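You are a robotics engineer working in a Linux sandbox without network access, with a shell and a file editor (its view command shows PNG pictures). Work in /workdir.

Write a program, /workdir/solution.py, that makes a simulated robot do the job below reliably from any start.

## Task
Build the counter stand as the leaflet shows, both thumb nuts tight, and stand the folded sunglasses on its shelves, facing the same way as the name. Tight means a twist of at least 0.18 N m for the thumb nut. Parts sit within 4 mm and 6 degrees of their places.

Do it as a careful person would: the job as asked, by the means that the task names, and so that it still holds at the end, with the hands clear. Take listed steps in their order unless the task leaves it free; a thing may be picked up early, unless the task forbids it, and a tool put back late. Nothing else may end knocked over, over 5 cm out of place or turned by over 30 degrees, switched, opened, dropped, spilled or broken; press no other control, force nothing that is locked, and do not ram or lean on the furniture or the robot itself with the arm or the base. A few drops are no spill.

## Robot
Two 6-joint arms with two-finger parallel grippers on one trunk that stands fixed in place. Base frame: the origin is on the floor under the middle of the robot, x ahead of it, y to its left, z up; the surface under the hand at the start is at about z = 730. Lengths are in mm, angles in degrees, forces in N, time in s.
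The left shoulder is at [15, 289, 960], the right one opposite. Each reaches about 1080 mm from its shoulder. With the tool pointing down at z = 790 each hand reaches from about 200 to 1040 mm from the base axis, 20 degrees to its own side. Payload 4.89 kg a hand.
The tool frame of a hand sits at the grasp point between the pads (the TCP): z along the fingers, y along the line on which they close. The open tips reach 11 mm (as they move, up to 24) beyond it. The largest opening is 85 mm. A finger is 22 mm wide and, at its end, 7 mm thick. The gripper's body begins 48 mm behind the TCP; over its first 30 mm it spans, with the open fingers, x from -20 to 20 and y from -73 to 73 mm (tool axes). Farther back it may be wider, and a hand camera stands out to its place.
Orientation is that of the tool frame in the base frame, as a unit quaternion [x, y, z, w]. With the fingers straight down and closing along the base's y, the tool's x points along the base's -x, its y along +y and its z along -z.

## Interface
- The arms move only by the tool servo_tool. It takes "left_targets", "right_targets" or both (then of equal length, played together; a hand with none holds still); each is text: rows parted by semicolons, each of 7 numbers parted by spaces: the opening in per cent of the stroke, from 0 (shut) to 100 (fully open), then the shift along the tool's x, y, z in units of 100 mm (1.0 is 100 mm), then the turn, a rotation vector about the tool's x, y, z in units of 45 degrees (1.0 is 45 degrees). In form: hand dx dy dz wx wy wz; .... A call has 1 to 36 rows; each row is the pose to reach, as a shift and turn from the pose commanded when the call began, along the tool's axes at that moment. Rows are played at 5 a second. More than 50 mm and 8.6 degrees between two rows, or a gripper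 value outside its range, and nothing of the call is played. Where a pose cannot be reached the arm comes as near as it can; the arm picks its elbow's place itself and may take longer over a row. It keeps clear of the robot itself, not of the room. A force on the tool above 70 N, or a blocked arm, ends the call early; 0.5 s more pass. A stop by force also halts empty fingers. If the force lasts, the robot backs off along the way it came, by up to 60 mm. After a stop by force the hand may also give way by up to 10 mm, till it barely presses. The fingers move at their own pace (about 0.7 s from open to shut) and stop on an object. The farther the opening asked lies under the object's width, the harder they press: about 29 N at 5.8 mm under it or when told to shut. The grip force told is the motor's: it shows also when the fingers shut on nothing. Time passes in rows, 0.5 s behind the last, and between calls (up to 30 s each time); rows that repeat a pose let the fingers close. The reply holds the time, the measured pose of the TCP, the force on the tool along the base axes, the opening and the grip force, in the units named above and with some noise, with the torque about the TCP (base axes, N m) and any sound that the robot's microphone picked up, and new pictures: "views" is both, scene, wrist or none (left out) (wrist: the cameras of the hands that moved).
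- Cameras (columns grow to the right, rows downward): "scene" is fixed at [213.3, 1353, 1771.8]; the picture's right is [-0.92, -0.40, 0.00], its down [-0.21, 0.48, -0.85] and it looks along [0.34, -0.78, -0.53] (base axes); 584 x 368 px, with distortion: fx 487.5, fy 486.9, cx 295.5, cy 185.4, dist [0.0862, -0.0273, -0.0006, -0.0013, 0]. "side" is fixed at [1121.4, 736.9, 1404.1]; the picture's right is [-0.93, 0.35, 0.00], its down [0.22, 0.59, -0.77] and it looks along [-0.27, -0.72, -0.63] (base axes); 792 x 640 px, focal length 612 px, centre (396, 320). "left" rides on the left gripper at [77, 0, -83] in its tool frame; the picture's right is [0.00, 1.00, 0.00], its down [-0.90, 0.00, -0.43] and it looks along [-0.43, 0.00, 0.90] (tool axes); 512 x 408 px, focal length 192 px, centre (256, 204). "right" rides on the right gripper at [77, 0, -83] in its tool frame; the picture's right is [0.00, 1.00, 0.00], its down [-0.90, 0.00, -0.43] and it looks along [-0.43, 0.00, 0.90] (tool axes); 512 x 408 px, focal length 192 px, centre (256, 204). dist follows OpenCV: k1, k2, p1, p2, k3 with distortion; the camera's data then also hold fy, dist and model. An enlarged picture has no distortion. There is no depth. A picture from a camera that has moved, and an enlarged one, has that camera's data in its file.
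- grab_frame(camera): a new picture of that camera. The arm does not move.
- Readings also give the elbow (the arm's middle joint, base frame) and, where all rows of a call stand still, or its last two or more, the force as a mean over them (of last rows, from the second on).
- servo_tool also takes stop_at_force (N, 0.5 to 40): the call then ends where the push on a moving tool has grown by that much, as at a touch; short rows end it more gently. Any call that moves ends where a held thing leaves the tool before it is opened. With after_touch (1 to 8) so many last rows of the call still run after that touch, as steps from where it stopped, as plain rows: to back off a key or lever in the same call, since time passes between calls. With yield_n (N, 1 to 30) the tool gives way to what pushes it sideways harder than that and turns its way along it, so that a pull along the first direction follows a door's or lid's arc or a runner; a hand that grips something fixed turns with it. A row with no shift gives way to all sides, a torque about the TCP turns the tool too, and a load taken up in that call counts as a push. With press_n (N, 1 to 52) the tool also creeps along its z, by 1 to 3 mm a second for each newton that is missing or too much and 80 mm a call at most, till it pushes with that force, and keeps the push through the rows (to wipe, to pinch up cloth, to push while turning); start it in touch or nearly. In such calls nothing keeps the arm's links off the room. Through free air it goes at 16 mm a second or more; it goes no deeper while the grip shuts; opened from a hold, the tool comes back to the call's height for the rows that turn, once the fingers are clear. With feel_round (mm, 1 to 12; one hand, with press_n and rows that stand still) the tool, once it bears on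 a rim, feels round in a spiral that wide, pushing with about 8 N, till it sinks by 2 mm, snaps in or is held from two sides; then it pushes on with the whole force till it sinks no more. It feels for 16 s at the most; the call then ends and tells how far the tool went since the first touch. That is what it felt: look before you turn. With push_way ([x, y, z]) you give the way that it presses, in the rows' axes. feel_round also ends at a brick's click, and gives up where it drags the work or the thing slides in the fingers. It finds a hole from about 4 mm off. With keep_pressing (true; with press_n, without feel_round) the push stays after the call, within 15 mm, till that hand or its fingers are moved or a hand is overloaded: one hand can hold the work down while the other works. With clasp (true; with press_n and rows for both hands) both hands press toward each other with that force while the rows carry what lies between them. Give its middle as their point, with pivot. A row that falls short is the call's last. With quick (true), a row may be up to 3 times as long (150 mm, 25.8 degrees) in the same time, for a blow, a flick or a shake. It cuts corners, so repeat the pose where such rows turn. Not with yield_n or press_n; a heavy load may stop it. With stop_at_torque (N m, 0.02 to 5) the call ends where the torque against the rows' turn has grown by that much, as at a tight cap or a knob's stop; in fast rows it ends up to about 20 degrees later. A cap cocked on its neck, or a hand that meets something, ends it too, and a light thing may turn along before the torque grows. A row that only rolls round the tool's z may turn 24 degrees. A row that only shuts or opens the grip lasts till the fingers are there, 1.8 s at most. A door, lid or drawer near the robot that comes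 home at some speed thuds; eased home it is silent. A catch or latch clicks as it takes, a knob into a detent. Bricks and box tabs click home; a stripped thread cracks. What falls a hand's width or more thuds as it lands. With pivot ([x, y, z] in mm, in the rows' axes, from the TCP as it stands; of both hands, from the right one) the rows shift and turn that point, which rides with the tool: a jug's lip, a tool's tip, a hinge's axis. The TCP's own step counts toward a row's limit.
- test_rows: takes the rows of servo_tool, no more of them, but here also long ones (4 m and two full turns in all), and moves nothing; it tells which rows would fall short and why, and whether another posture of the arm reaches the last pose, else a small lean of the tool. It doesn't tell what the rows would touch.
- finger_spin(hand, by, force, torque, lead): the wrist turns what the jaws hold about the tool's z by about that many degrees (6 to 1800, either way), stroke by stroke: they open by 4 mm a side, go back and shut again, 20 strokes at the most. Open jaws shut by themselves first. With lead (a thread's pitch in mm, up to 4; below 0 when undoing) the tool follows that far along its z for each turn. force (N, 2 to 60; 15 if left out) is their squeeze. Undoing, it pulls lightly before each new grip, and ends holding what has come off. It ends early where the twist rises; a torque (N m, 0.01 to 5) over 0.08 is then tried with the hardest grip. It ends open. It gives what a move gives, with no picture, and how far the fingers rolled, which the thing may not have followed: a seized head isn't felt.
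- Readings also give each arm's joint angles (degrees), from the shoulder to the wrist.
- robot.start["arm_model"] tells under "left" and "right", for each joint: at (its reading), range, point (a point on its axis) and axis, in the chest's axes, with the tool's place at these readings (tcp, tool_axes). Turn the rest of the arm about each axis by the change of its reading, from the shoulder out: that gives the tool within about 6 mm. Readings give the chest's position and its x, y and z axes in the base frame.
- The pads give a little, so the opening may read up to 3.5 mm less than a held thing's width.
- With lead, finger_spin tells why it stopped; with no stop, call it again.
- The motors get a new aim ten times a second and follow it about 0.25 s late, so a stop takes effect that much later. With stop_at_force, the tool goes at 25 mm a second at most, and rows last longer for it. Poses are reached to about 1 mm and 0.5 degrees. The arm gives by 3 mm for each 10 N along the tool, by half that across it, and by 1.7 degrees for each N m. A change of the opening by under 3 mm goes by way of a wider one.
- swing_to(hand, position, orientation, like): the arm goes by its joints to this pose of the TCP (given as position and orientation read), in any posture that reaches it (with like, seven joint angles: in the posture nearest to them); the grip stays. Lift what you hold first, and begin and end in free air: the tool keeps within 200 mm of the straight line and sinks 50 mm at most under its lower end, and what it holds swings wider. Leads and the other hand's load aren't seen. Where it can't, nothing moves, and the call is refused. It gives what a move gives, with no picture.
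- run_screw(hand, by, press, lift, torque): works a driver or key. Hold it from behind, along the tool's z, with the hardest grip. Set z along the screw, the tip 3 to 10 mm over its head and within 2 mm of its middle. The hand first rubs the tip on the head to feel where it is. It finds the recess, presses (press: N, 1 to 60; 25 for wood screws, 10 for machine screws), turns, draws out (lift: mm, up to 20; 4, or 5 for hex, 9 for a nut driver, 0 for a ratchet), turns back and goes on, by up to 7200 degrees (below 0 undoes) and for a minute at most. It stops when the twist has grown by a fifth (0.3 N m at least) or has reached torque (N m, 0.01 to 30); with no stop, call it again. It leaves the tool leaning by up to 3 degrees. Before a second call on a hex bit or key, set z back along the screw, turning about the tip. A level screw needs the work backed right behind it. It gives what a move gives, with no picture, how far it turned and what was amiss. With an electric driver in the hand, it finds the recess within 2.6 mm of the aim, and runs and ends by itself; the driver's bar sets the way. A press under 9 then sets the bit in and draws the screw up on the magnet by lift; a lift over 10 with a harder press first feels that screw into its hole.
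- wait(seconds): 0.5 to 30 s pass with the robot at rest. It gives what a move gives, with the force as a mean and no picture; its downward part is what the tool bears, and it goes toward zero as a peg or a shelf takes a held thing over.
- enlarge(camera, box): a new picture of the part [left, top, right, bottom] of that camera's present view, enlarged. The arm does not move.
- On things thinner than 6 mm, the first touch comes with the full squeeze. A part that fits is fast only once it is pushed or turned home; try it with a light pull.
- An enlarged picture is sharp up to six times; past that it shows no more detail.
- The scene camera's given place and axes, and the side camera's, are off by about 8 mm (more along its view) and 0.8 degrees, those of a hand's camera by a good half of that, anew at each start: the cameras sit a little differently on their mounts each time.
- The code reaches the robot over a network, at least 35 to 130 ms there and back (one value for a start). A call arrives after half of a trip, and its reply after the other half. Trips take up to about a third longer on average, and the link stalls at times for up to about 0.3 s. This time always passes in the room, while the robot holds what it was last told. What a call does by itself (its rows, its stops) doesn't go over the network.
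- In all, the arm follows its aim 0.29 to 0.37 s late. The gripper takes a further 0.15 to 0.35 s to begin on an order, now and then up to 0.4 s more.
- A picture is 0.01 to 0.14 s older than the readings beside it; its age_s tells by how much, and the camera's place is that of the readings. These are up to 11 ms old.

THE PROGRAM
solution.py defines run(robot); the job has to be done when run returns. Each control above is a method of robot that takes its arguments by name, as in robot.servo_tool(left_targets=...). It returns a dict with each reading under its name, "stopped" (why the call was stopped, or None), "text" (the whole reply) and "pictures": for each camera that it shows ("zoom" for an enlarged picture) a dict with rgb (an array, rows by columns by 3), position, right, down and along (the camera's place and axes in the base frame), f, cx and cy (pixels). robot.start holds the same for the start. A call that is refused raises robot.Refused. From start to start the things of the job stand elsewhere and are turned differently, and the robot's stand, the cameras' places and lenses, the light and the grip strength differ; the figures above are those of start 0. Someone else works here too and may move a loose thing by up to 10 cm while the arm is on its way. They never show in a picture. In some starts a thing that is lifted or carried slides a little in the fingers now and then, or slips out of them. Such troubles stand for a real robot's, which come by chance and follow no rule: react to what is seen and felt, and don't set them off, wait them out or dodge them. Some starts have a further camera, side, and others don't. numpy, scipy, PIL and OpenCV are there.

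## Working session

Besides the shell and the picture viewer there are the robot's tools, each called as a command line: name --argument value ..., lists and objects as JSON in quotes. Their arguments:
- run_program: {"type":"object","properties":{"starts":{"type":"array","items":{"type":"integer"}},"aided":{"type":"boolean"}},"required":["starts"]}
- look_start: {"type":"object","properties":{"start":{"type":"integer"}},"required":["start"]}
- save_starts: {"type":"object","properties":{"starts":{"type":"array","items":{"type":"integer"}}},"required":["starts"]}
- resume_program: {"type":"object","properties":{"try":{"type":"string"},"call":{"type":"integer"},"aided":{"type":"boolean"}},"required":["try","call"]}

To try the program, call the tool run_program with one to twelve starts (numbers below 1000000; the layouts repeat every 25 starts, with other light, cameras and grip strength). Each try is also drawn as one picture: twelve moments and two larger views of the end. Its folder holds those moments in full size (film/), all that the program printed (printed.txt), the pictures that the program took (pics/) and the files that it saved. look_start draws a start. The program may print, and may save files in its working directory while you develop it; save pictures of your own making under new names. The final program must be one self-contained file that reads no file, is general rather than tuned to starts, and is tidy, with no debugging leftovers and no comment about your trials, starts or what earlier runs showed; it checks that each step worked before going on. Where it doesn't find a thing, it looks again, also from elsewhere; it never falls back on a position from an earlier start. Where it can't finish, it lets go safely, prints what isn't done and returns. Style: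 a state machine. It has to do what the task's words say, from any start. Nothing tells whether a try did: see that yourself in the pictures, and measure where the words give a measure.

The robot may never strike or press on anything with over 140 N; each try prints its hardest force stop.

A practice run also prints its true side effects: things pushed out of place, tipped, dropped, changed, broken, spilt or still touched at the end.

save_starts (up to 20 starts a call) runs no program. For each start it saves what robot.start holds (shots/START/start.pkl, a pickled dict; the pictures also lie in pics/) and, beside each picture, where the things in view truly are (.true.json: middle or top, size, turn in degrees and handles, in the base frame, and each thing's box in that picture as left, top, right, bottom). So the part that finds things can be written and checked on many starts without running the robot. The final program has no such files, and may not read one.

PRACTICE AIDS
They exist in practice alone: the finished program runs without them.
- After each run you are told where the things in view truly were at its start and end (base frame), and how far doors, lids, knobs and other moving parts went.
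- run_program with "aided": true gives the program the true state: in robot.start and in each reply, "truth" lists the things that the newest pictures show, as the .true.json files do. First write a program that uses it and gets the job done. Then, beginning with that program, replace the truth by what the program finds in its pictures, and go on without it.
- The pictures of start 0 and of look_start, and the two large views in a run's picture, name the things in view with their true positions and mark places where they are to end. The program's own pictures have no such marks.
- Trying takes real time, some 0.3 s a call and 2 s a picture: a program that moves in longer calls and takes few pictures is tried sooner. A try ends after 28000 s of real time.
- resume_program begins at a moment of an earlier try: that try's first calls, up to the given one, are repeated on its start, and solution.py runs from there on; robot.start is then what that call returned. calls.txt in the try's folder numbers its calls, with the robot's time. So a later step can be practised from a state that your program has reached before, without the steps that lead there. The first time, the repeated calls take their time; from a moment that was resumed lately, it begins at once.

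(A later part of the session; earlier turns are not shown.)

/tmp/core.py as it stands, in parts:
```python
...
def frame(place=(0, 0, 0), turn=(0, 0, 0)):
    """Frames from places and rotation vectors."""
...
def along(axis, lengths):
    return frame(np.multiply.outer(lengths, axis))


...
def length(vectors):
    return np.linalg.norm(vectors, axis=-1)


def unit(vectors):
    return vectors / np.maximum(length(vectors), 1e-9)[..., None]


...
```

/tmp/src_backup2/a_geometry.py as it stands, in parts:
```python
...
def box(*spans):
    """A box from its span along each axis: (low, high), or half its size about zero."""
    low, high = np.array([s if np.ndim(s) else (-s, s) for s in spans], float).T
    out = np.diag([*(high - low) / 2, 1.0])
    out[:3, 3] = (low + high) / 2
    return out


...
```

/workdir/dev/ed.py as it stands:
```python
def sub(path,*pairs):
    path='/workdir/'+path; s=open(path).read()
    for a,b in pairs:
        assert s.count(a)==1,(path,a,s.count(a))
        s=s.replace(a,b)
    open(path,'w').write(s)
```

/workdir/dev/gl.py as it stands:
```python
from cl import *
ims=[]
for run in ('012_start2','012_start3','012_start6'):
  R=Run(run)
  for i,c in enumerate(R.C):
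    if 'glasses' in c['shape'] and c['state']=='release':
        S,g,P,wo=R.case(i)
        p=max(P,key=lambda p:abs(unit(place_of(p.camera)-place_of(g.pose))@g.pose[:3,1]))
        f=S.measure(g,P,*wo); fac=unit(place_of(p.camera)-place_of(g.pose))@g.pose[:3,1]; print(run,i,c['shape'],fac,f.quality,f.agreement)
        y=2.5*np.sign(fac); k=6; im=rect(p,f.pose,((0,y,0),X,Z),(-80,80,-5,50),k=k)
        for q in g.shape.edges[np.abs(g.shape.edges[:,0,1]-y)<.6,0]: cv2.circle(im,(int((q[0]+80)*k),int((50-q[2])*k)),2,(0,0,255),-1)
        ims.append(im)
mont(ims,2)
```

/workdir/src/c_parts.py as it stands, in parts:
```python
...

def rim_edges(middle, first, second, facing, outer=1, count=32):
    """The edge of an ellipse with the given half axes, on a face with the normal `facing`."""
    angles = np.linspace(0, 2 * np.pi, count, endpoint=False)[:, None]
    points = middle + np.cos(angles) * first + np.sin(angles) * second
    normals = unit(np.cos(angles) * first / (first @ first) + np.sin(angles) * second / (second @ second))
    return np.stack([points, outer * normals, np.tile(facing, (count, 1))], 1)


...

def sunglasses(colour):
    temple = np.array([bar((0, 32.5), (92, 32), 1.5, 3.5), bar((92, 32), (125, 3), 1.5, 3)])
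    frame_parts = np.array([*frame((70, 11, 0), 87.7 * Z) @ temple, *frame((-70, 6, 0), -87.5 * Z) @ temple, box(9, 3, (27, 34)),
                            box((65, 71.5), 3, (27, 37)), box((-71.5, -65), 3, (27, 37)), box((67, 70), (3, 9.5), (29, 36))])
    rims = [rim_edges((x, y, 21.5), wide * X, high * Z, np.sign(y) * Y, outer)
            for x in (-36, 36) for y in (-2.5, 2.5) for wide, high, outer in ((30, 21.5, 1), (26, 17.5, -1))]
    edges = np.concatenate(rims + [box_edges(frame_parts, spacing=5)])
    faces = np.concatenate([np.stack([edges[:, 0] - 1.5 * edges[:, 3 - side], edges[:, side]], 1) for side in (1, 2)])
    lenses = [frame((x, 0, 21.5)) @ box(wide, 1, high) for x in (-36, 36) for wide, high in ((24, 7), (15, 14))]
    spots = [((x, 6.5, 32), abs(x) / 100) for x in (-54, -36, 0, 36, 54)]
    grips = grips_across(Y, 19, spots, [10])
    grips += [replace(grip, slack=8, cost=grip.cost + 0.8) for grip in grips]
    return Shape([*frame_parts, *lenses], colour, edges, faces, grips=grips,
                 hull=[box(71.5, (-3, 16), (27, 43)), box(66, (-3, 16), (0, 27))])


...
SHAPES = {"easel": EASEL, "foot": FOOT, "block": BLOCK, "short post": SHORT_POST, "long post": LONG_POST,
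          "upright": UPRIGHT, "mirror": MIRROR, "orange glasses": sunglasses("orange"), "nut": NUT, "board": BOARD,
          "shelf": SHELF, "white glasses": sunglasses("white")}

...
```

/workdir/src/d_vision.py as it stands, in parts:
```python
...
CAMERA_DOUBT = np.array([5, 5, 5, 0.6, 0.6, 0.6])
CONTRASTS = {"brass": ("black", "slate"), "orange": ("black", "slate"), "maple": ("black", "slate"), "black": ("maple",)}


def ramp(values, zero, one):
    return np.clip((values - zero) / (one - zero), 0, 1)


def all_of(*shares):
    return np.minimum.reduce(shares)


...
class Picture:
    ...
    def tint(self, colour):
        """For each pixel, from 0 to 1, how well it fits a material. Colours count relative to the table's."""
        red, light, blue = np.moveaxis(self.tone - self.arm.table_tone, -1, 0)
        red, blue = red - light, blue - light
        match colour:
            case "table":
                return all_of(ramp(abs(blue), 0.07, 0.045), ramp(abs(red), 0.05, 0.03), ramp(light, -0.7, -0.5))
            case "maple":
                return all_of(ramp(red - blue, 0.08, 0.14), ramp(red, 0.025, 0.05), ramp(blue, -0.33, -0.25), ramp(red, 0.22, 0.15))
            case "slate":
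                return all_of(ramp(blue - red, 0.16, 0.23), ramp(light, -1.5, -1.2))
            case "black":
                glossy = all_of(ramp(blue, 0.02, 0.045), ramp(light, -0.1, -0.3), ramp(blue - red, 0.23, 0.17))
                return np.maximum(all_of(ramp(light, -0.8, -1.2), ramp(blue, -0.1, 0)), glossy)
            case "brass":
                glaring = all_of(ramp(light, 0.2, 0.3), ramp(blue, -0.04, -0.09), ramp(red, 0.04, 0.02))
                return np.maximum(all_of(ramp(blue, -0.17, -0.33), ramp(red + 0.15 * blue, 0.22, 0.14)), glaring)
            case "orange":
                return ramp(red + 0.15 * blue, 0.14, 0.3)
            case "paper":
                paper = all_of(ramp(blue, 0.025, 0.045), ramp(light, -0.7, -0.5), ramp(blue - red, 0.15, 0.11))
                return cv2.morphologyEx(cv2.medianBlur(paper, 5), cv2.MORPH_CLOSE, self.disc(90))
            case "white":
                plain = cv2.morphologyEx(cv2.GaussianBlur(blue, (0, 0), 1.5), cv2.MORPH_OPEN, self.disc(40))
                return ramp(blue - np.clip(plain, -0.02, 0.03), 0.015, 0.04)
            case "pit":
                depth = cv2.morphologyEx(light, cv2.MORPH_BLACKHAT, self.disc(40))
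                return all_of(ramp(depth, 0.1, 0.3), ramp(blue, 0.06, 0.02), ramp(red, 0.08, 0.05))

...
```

View /tmp/m.png

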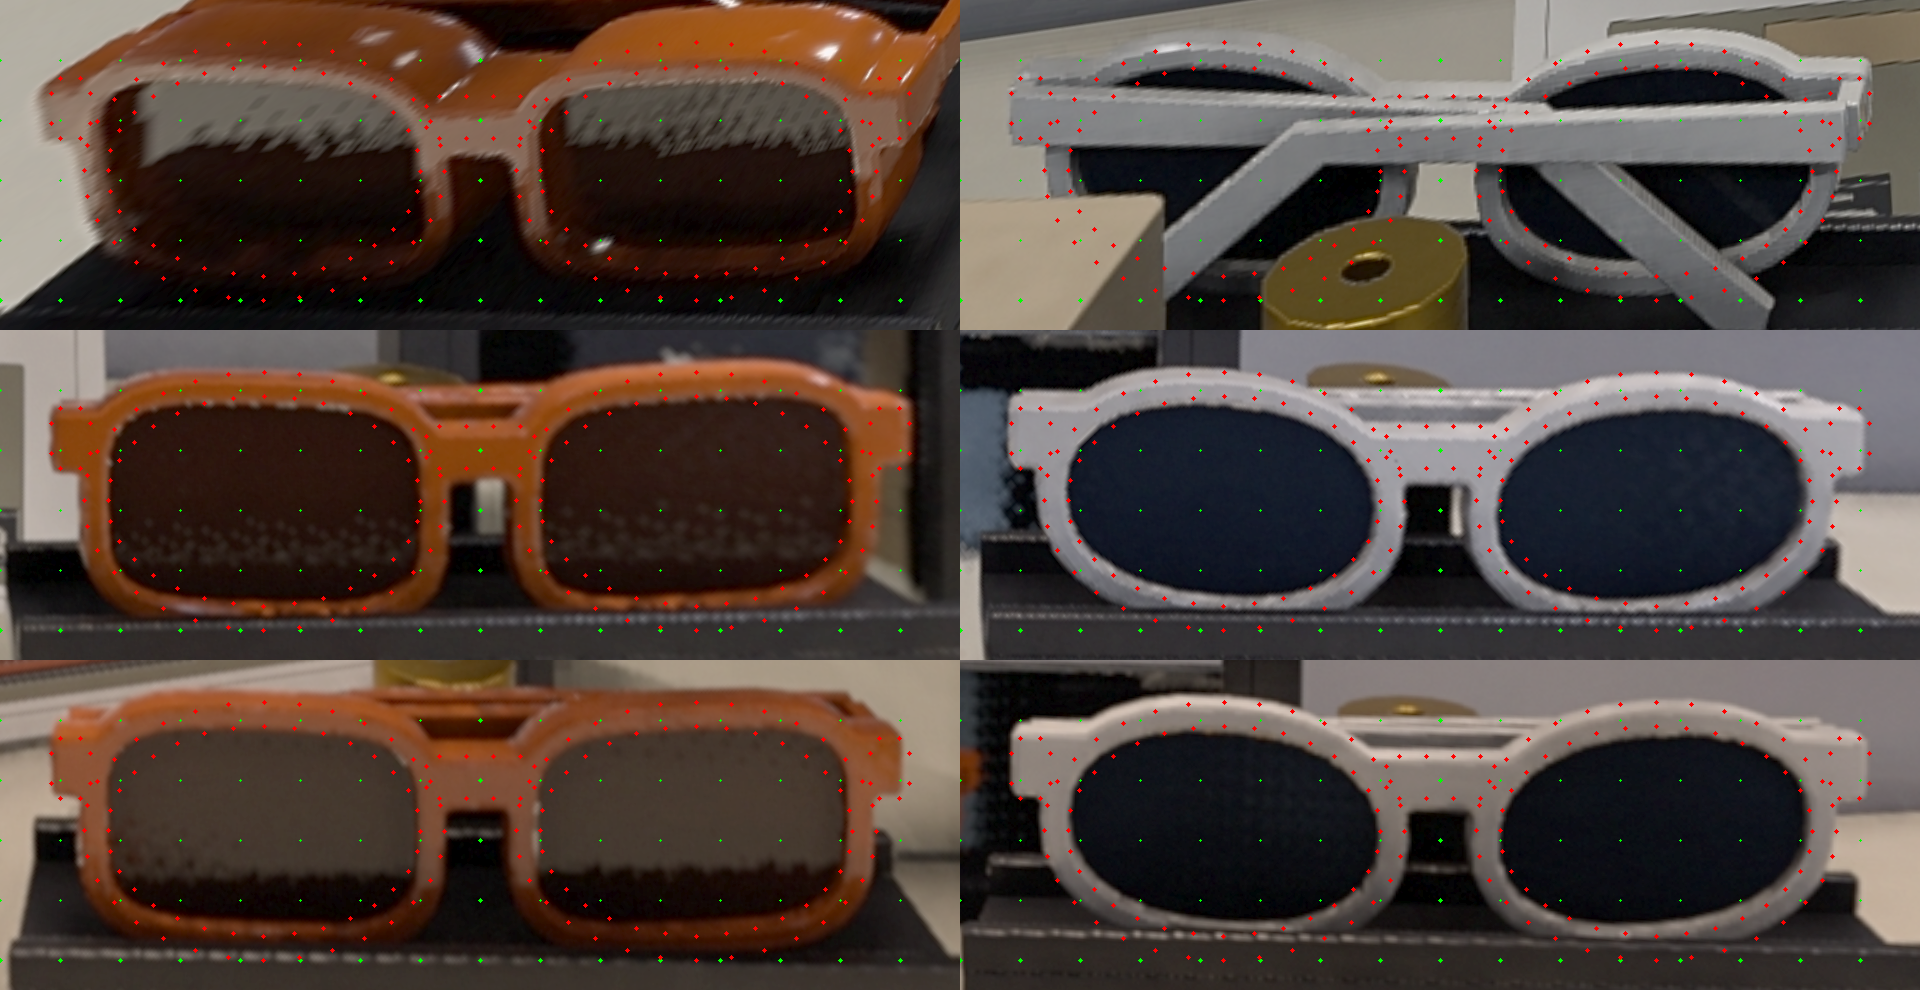

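```bash
cd /workdir/dev; python - <<'E'
from ed import sub
sub('src/c_parts.py',
('''def rim_edges(middle, first, second, facing, outer=1, count=32):
    """The edge of an ellipse with the given half axes, on a face with the normal `facing`."""
    angles = np.linspace(0, 2 * np.pi, count, endpoint=False)[:, None]
    points = middle + np.cos(angles) * first + np.sin(angles) * second
    normals = unit(np.cos(angles) * first / (first @ first) + np.sin(angles) * second / (second @ second))
    return np.stack([points, outer * normals, np.tile(facing, (count, 1))], 1)
''','''def rim_edges(middle, first, second, facing, outer=1, count=32, power=2.0):
    """The edge of an oval with the given half axes, on a face with the normal `facing`. A higher power squares it."""
    angles = np.linspace(0, 2 * np.pi, count, endpoint=False)
    axes, rays = np.array([first, second]), np.column_stack([np.cos(angles), np.sin(angles)])
    points = rays / np.linalg.norm(rays, power, axis=1, keepdims=True)
    normals = unit(np.sign(points) * np.abs(points) ** (power - 1) / length(axes) @ unit(axes))
    return np.stack([middle + points @ axes, outer * normals, np.tile(facing, (count, 1))], 1)
'''),
('''def sunglasses(colour):
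''','''def sunglasses(colour, height, squareness):
'''),
('''    frame_parts = np.array([*frame((70, 11, 0), 87.7 * Z) @ temple, *frame((-70, 6, 0), -87.5 * Z) @ temple, box(9, 3, (27, 34)),
                            box((65, 71.5), 3, (27, 37)), box((-71.5, -65), 3, (27, 37)), box((67, 70), (3, 9.5), (29, 36))])
    rims = [rim_edges((x, y, 21.5), wide * X, high * Z, np.sign(y) * Y, outer)
            for x in (-36, 36) for y in (-2.5, 2.5) for wide, high, outer in ((30, 21.5, 1), (26, 17.5, -1))]
''','''    frame_parts = along(Z, height / 2 - 21.5) @ np.array([
        *frame((70, 11, 0), 87.7 * Z) @ temple, *frame((-70, 6, 0), -87.5 * Z) @ temple, box(7, 3, (24.5, 33.5)),
        box((65, 71.5), 3, (26.5, 37)), box((-71.5, -65), 3, (26.5, 37)), box((67, 70), (3, 9.5), (29, 36))])
    rims = [rim_edges((x, y, height / 2), (30.5 - inset) * X, (height / 2 - inset) * Z, np.sign(y) * Y, outer, 32, squareness)
            for x in (-36, 36) for y in (-2.5, 2.5) for inset, outer in ((0, 1), (5, -1))]
'''),
('frame((x, 0, 21.5)) @ box(wide','frame((x, 0, height / 2)) @ box(wide'),
('sunglasses("orange")','sunglasses("orange", 44, 3.6)'),('sunglasses("white")','sunglasses("white", 42, 2.25)'))
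sub('src/d_vision.py',
('                return ramp(blue - np.clip(plain, -0.02, 0.03), 0.015, 0.04)','                return all_of(ramp(blue - np.clip(plain, -0.02, 0.03), 0.015, 0.04), ramp(light, -0.95, -0.7))'),
('CONTRASTS = {"brass": ("black", "slate"), "orange": ("black", "slate"), "maple": ("black", "slate"), "black": ("maple",)}',
 'CONTRASTS = {"brass": ("black", "slate"), "orange": ("black", "slate"), "maple": ("black", "slate"),\n             "black": ("maple",), "white": ("black", "maple")}'))
E
python gl.py; python bench.py '012*' "'glasses' in c['shape']" 0
```

```text
import 1.7
012_start2 129 orange glasses -0.315417548445089 0.6781274177930255 0.4353193643001392
012_start2 135 white glasses 0.819713545451779 0.6927682685860953 0.4340192342984793
012_start3 128 orange glasses -0.8710163025857162 0.6533116943997559 0.4522577447009995
012_start3 134 white glasses -0.8733788253241509 0.688187237565447 0.42219966911870643
012_start6 170 orange glasses -0.8106712620090367 0.6627012995214439 0.3756931576413539
012_start6 176 white glasses -0.9198700387272308 0.6699397110386413 0.38877461096133553
import 1.6
_start2 #124 approach  orange glasses err 0.8 (was 1.3) q0.84 a0.67 s0.79 (was q0.85 a0.78) [ 0.56  0.31  0.5  -0.18  0.  ] tilt 0 doubt 3
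_start2 #125 take      orange glasses err 0.8 (was 2.2) q0.83 a0.59 s0.78 (was q0.85 a0.70) [ 0.44  0.44  0.5  -0.05  0.  ] tilt 0 doubt 2
_start2 #126 mount     orange glasses err 1.0 (was 1.8) q0.77 a0.54 s1.45 (was q0.75 a0.36) [0.46 0.67 0.61 0.29 0.  ] tilt 1 doubt 4
_start2 #127 mount     orange glasses err 1.7 (was 2.4) q0.79 a0.52 s1.45 (was q0.80 a0.36) [0.45 1.37 0.99 0.05 0.  ] tilt 1 doubt 12
_start2 #129 release   orange glasses err 0.7 (was 1.5) q0.68 a0.44 s1.64 (was q0.72 a0.32) [ 0.13 -0.23  0.65  0.56  2.  ] tilt 0 doubt 3
_start2 #130 approach  white glasses  err 0.7 (was 1.2) q0.78 a0.65 s0.82 (was q0.81 a0.78) [-0.37  0.34 -0.5   0.12  0.  ] tilt 0 doubt 3
_start2 #131 take      white glasses  err 0.5 (was 1.4) q0.75 a0.32 s0.36 (was q0.76 a0.82) [-0.1  -0.06 -0.5   0.1   0.  ] tilt 0 doubt 2
_start2 #132 mount     white glasses  err 2.6 (was 3.5) q0.67 a0.24 s0.99 (was q0.67 a0.32) [ 0.87 -0.85 -2.35 -0.07  0.  ] tilt 2 doubt 4
_start2 #133 mount     white glasses  err 3.0 (was 1.0) q0.69 a0.22 s0.98 (was q0.70 a0.32) [ 0.97 -0.86 -2.66 -0.02  0.  ] tilt 2 doubt 12
_start2 #135 release   white glasses  err 1.9 (was 0.8) q0.69 a0.43 s1.68 (was q0.76 a0.40) [ 0.62 -0.37 -1.8   0.97  1.  ] tilt 0 doubt 3
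_start2 #146 inspect   orange glasses err 1.5 (was 1.2) q0.70 a0.48 s1.58 (was q0.60 a0.36) [-0.03 -0.51  1.42  0.56  2.  ] tilt 0 doubt 2
_start2 #147 inspect   white glasses  err 0.9 (was 0.8) q0.72 a0.49 s1.69 (was q0.76 a0.41) [-0.12 -0.64 -0.6   0.49  1.  ] tilt 1 doubt 2
_start3 #123 approach  orange glasses err 1.3 (was 2.0) q0.84 a0.71 s0.76 (was q0.84 a0.78) [-0.92  0.78  0.5   0.43  0.  ] tilt 0 doubt 3
_start3 #124 take      orange glasses err 3.0 (was 1.8) q0.83 a0.66 s0.67 (was q0.82 a0.72) [-0.1   2.99  0.5   0.48  0.  ] tilt 0 doubt 2
_start3 #125 mount     orange glasses err 1.4 (was 1.3) q0.69 a0.49 s1.53 (was q0.70 a0.33) [-0.78  1.13 -0.45 -0.31  0.  ] tilt 0 doubt 4
_start3 #126 mount     orange glasses err 1.4 (was 2.0) q0.68 a0.48 s1.53 (was q0.70 a0.33) [-0.77  1.07 -0.57 -0.31  0.  ] tilt 0 doubt 12
_start3 #128 release   orange glasses err 0.9 (was 0.5) q0.65 a0.45 s1.64 (was q0.72 a0.33) [ 0.17  0.72 -0.48  0.05  2.  ] tilt 0 doubt 3
_start3 #129 approach  white glasses  err 1.4 (was 2.8) q0.73 a0.69 s0.81 (was q0.76 a0.79) [ 1.24 -0.41 -0.5   0.83  0.  ] tilt 0 doubt 3
_start3 #130 take      white glasses  err 2.9 (was 2.9) q0.72 a0.62 s0.79 (was q0.78 a0.68) [ 1.94  2.11 -0.5   0.49  0.  ] tilt 0 doubt 2
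_start3 #131 mount     white glasses  err 1.3 (was 3.6) q0.70 a0.29 s1.58 (was q0.71 a0.25) [ 0.62 -0.52 -1.07 -0.14  0.  ] tilt 2 doubt 4
_start3 #132 mount     white glasses  err 1.3 (was 3.7) q0.69 a0.29 s1.57 (was q0.71 a0.24) [ 0.61 -0.7  -0.98 -0.09  0.  ] tilt 2 doubt 12
_start3 #134 release   white glasses  err 2.7 (was 4.0) q0.69 a0.42 s1.71 (was q0.75 a0.26) [ 0.39 -0.04 -2.68 -0.26  1.  ] tilt 0 doubt 3
_start3 #155 inspect   orange glasses err 0.6 (was 1.9) q0.69 a0.47 s1.61 (was q0.75 a0.25) [ 0.03  0.61  0.13 -0.15  2.  ] tilt 2 doubt 2
_start3 #156 inspect   white glasses  err 1.2 (was 1.8) q0.66 a0.54 s1.66 (was q0.67 a0.25) [ 0.09  1.07 -0.47 -0.52  1.  ] tilt 1 doubt 2
_start6 #165 approach  orange glasses err 1.3 (was 1.0) q0.87 a0.65 s0.81 (was q0.86 a0.80) [0.03 1.19 0.5  0.27 0.  ] tilt 0 doubt 3
_start6 #166 take      orange glasses err 1.5 (was 0.8) q0.89 a0.60 s0.87 (was q0.87 a0.75) [0.31 1.39 0.5  0.33 0.  ] tilt 0 doubt 2
_start6 #167 mount     orange glasses err 0.8 (was 1.6) q0.74 a0.39 s1.69 (was q0.71 a0.25) [ 0.77 -0.31  0.02  0.21  0.  ] tilt 1 doubt 4
_start6 #168 mount     orange glasses err 0.9 (was 1.7) q0.73 a0.38 s1.69 (was q0.72 a0.26) [ 0.77 -0.43 -0.18  0.18  0.  ] tilt 0 doubt 12
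_start6 #170 release   orange glasses err 1.6 (was 0.3) q0.66 a0.38 s1.75 (was q0.64 a0.19) [ 0.89 -1.16 -0.52  0.27  2.  ] tilt 1 doubt 3
_start6 #171 approach  white glasses  err 2.0 (was 1.8) q0.88 a0.80 s0.79 (was q0.89 a0.86) [ 0.44  1.84 -0.5  -0.21  0.  ] tilt 0 doubt 3
_start6 #172 take      white glasses  err 1.8 (was 2.2) q0.87 a0.63 s0.86 (was q0.85 a0.72) [ 0.5   1.68 -0.5  -0.25  0.  ] tilt 0 doubt 2
_start6 #173 mount     white glasses  err 2.4 (was 1.2) q0.68 a0.35 s1.53 (was q0.67 a0.25) [ 0.87 -1.35 -1.77  0.21  0.  ] tilt 2 doubt 4
_start6 #174 mount     white glasses  err 2.3 (was 1.4) q0.67 a0.34 s1.53 (was q0.67 a0.24) [ 0.82 -1.35 -1.72  0.2   0.  ] tilt 1 doubt 12
_start6 #176 release   white glasses  err 2.7 (was 2.0) q0.67 a0.39 s1.74 (was q0.72 a0.28) [ 1.31 -0.66 -2.32  0.39  1.  ] tilt 2 doubt 3
_start6 #187 inspect   orange glasses err 2.9 (was 1.1) q0.73 a0.49 s1.45 (was q0.74 a0.34) [0.64 1.52 2.38 0.57 2.  ] tilt 1 doubt 2
_start6 #188 inspect   white glasses  err 2.0 (was 2.6) q0.69 a0.41 s1.60 (was q0.64 a0.23) [ 1.6  -1.14  0.09  0.59  1.  ] tilt 2 doubt 2
36 median 1.4398684788854026 1.7235791374202776 >2: 9 11
```

View /tmp/m.png

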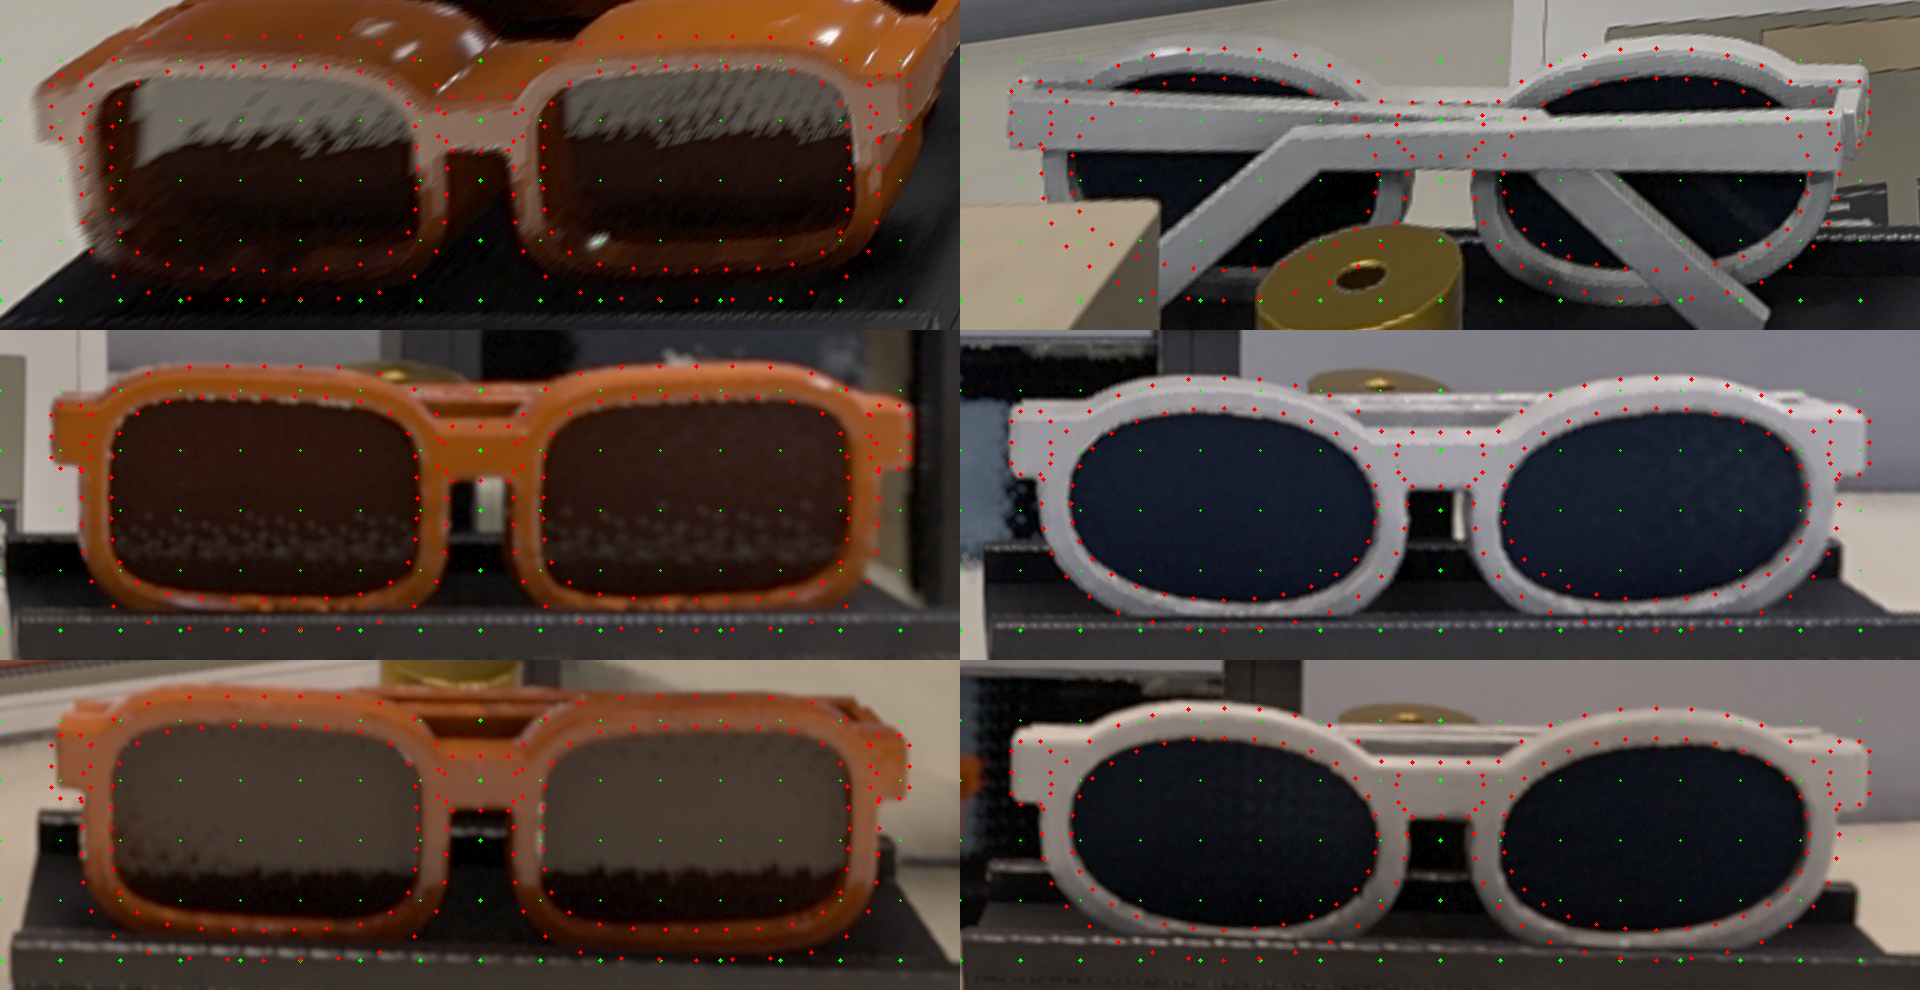

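```bash
cd /workdir && ls && cat build.sh && wc -l src/* && ls dev runs
```

```text
build.sh
dev
pics
runs
shots
solution.py
src
start0
summ.py
summ.txt
#!/bin/bash
# usage: build.sh [extra files appended] -> /workdir/solution.py
cd /workdir; cat src/[a-z]_*.py "$@" > solution.py
  153 src/a_geometry.py
  114 src/b_arm.py
  296 src/c_parts.py
  517 src/d_vision.py
  271 src/e_plan.py
  238 src/f_cell.py
  328 src/g_job.py
 1917 total
dev:
aid1.py
b1.py
b2.py
bench.py
cal0.pkl
cal2.py
cl.py
col.py
cs.py
e1.py
e2.py
e3.py
e4.py
e5.py
ed.py
fake.py
fg.py
fg2.py
fg3.py
gl.py
kin0.py
lay.py
log.py
m1.py
m2.py
m3.py
m4.py
m5.py
meas.py
mont.py
mp.py
n1.py
newcams.pkl
nz.py
off.py
pads.py
qlib.py
r1.py
sv.py
t1.py
t2.py
t3.py
t4.py
v1.py
v2.py
v3.py
v4.py
v5.py
v6.py
v7.py
v8.py
v9.py
vl.py

runs:
003_start4
004_start4
005_start0
006_start0
007_start0
008_start0
009_start0
009_start1
009_start10
009_start11
009_start2
009_start3
009_start4
009_start5
009_start6
009_start7
009_start8
009_start9
010_start0
010_start2
010_start3
010_start6
011_start2
012_start0
012_start2
012_start3
012_start6
013_start0
013_start2
013_start3
013_start6
```

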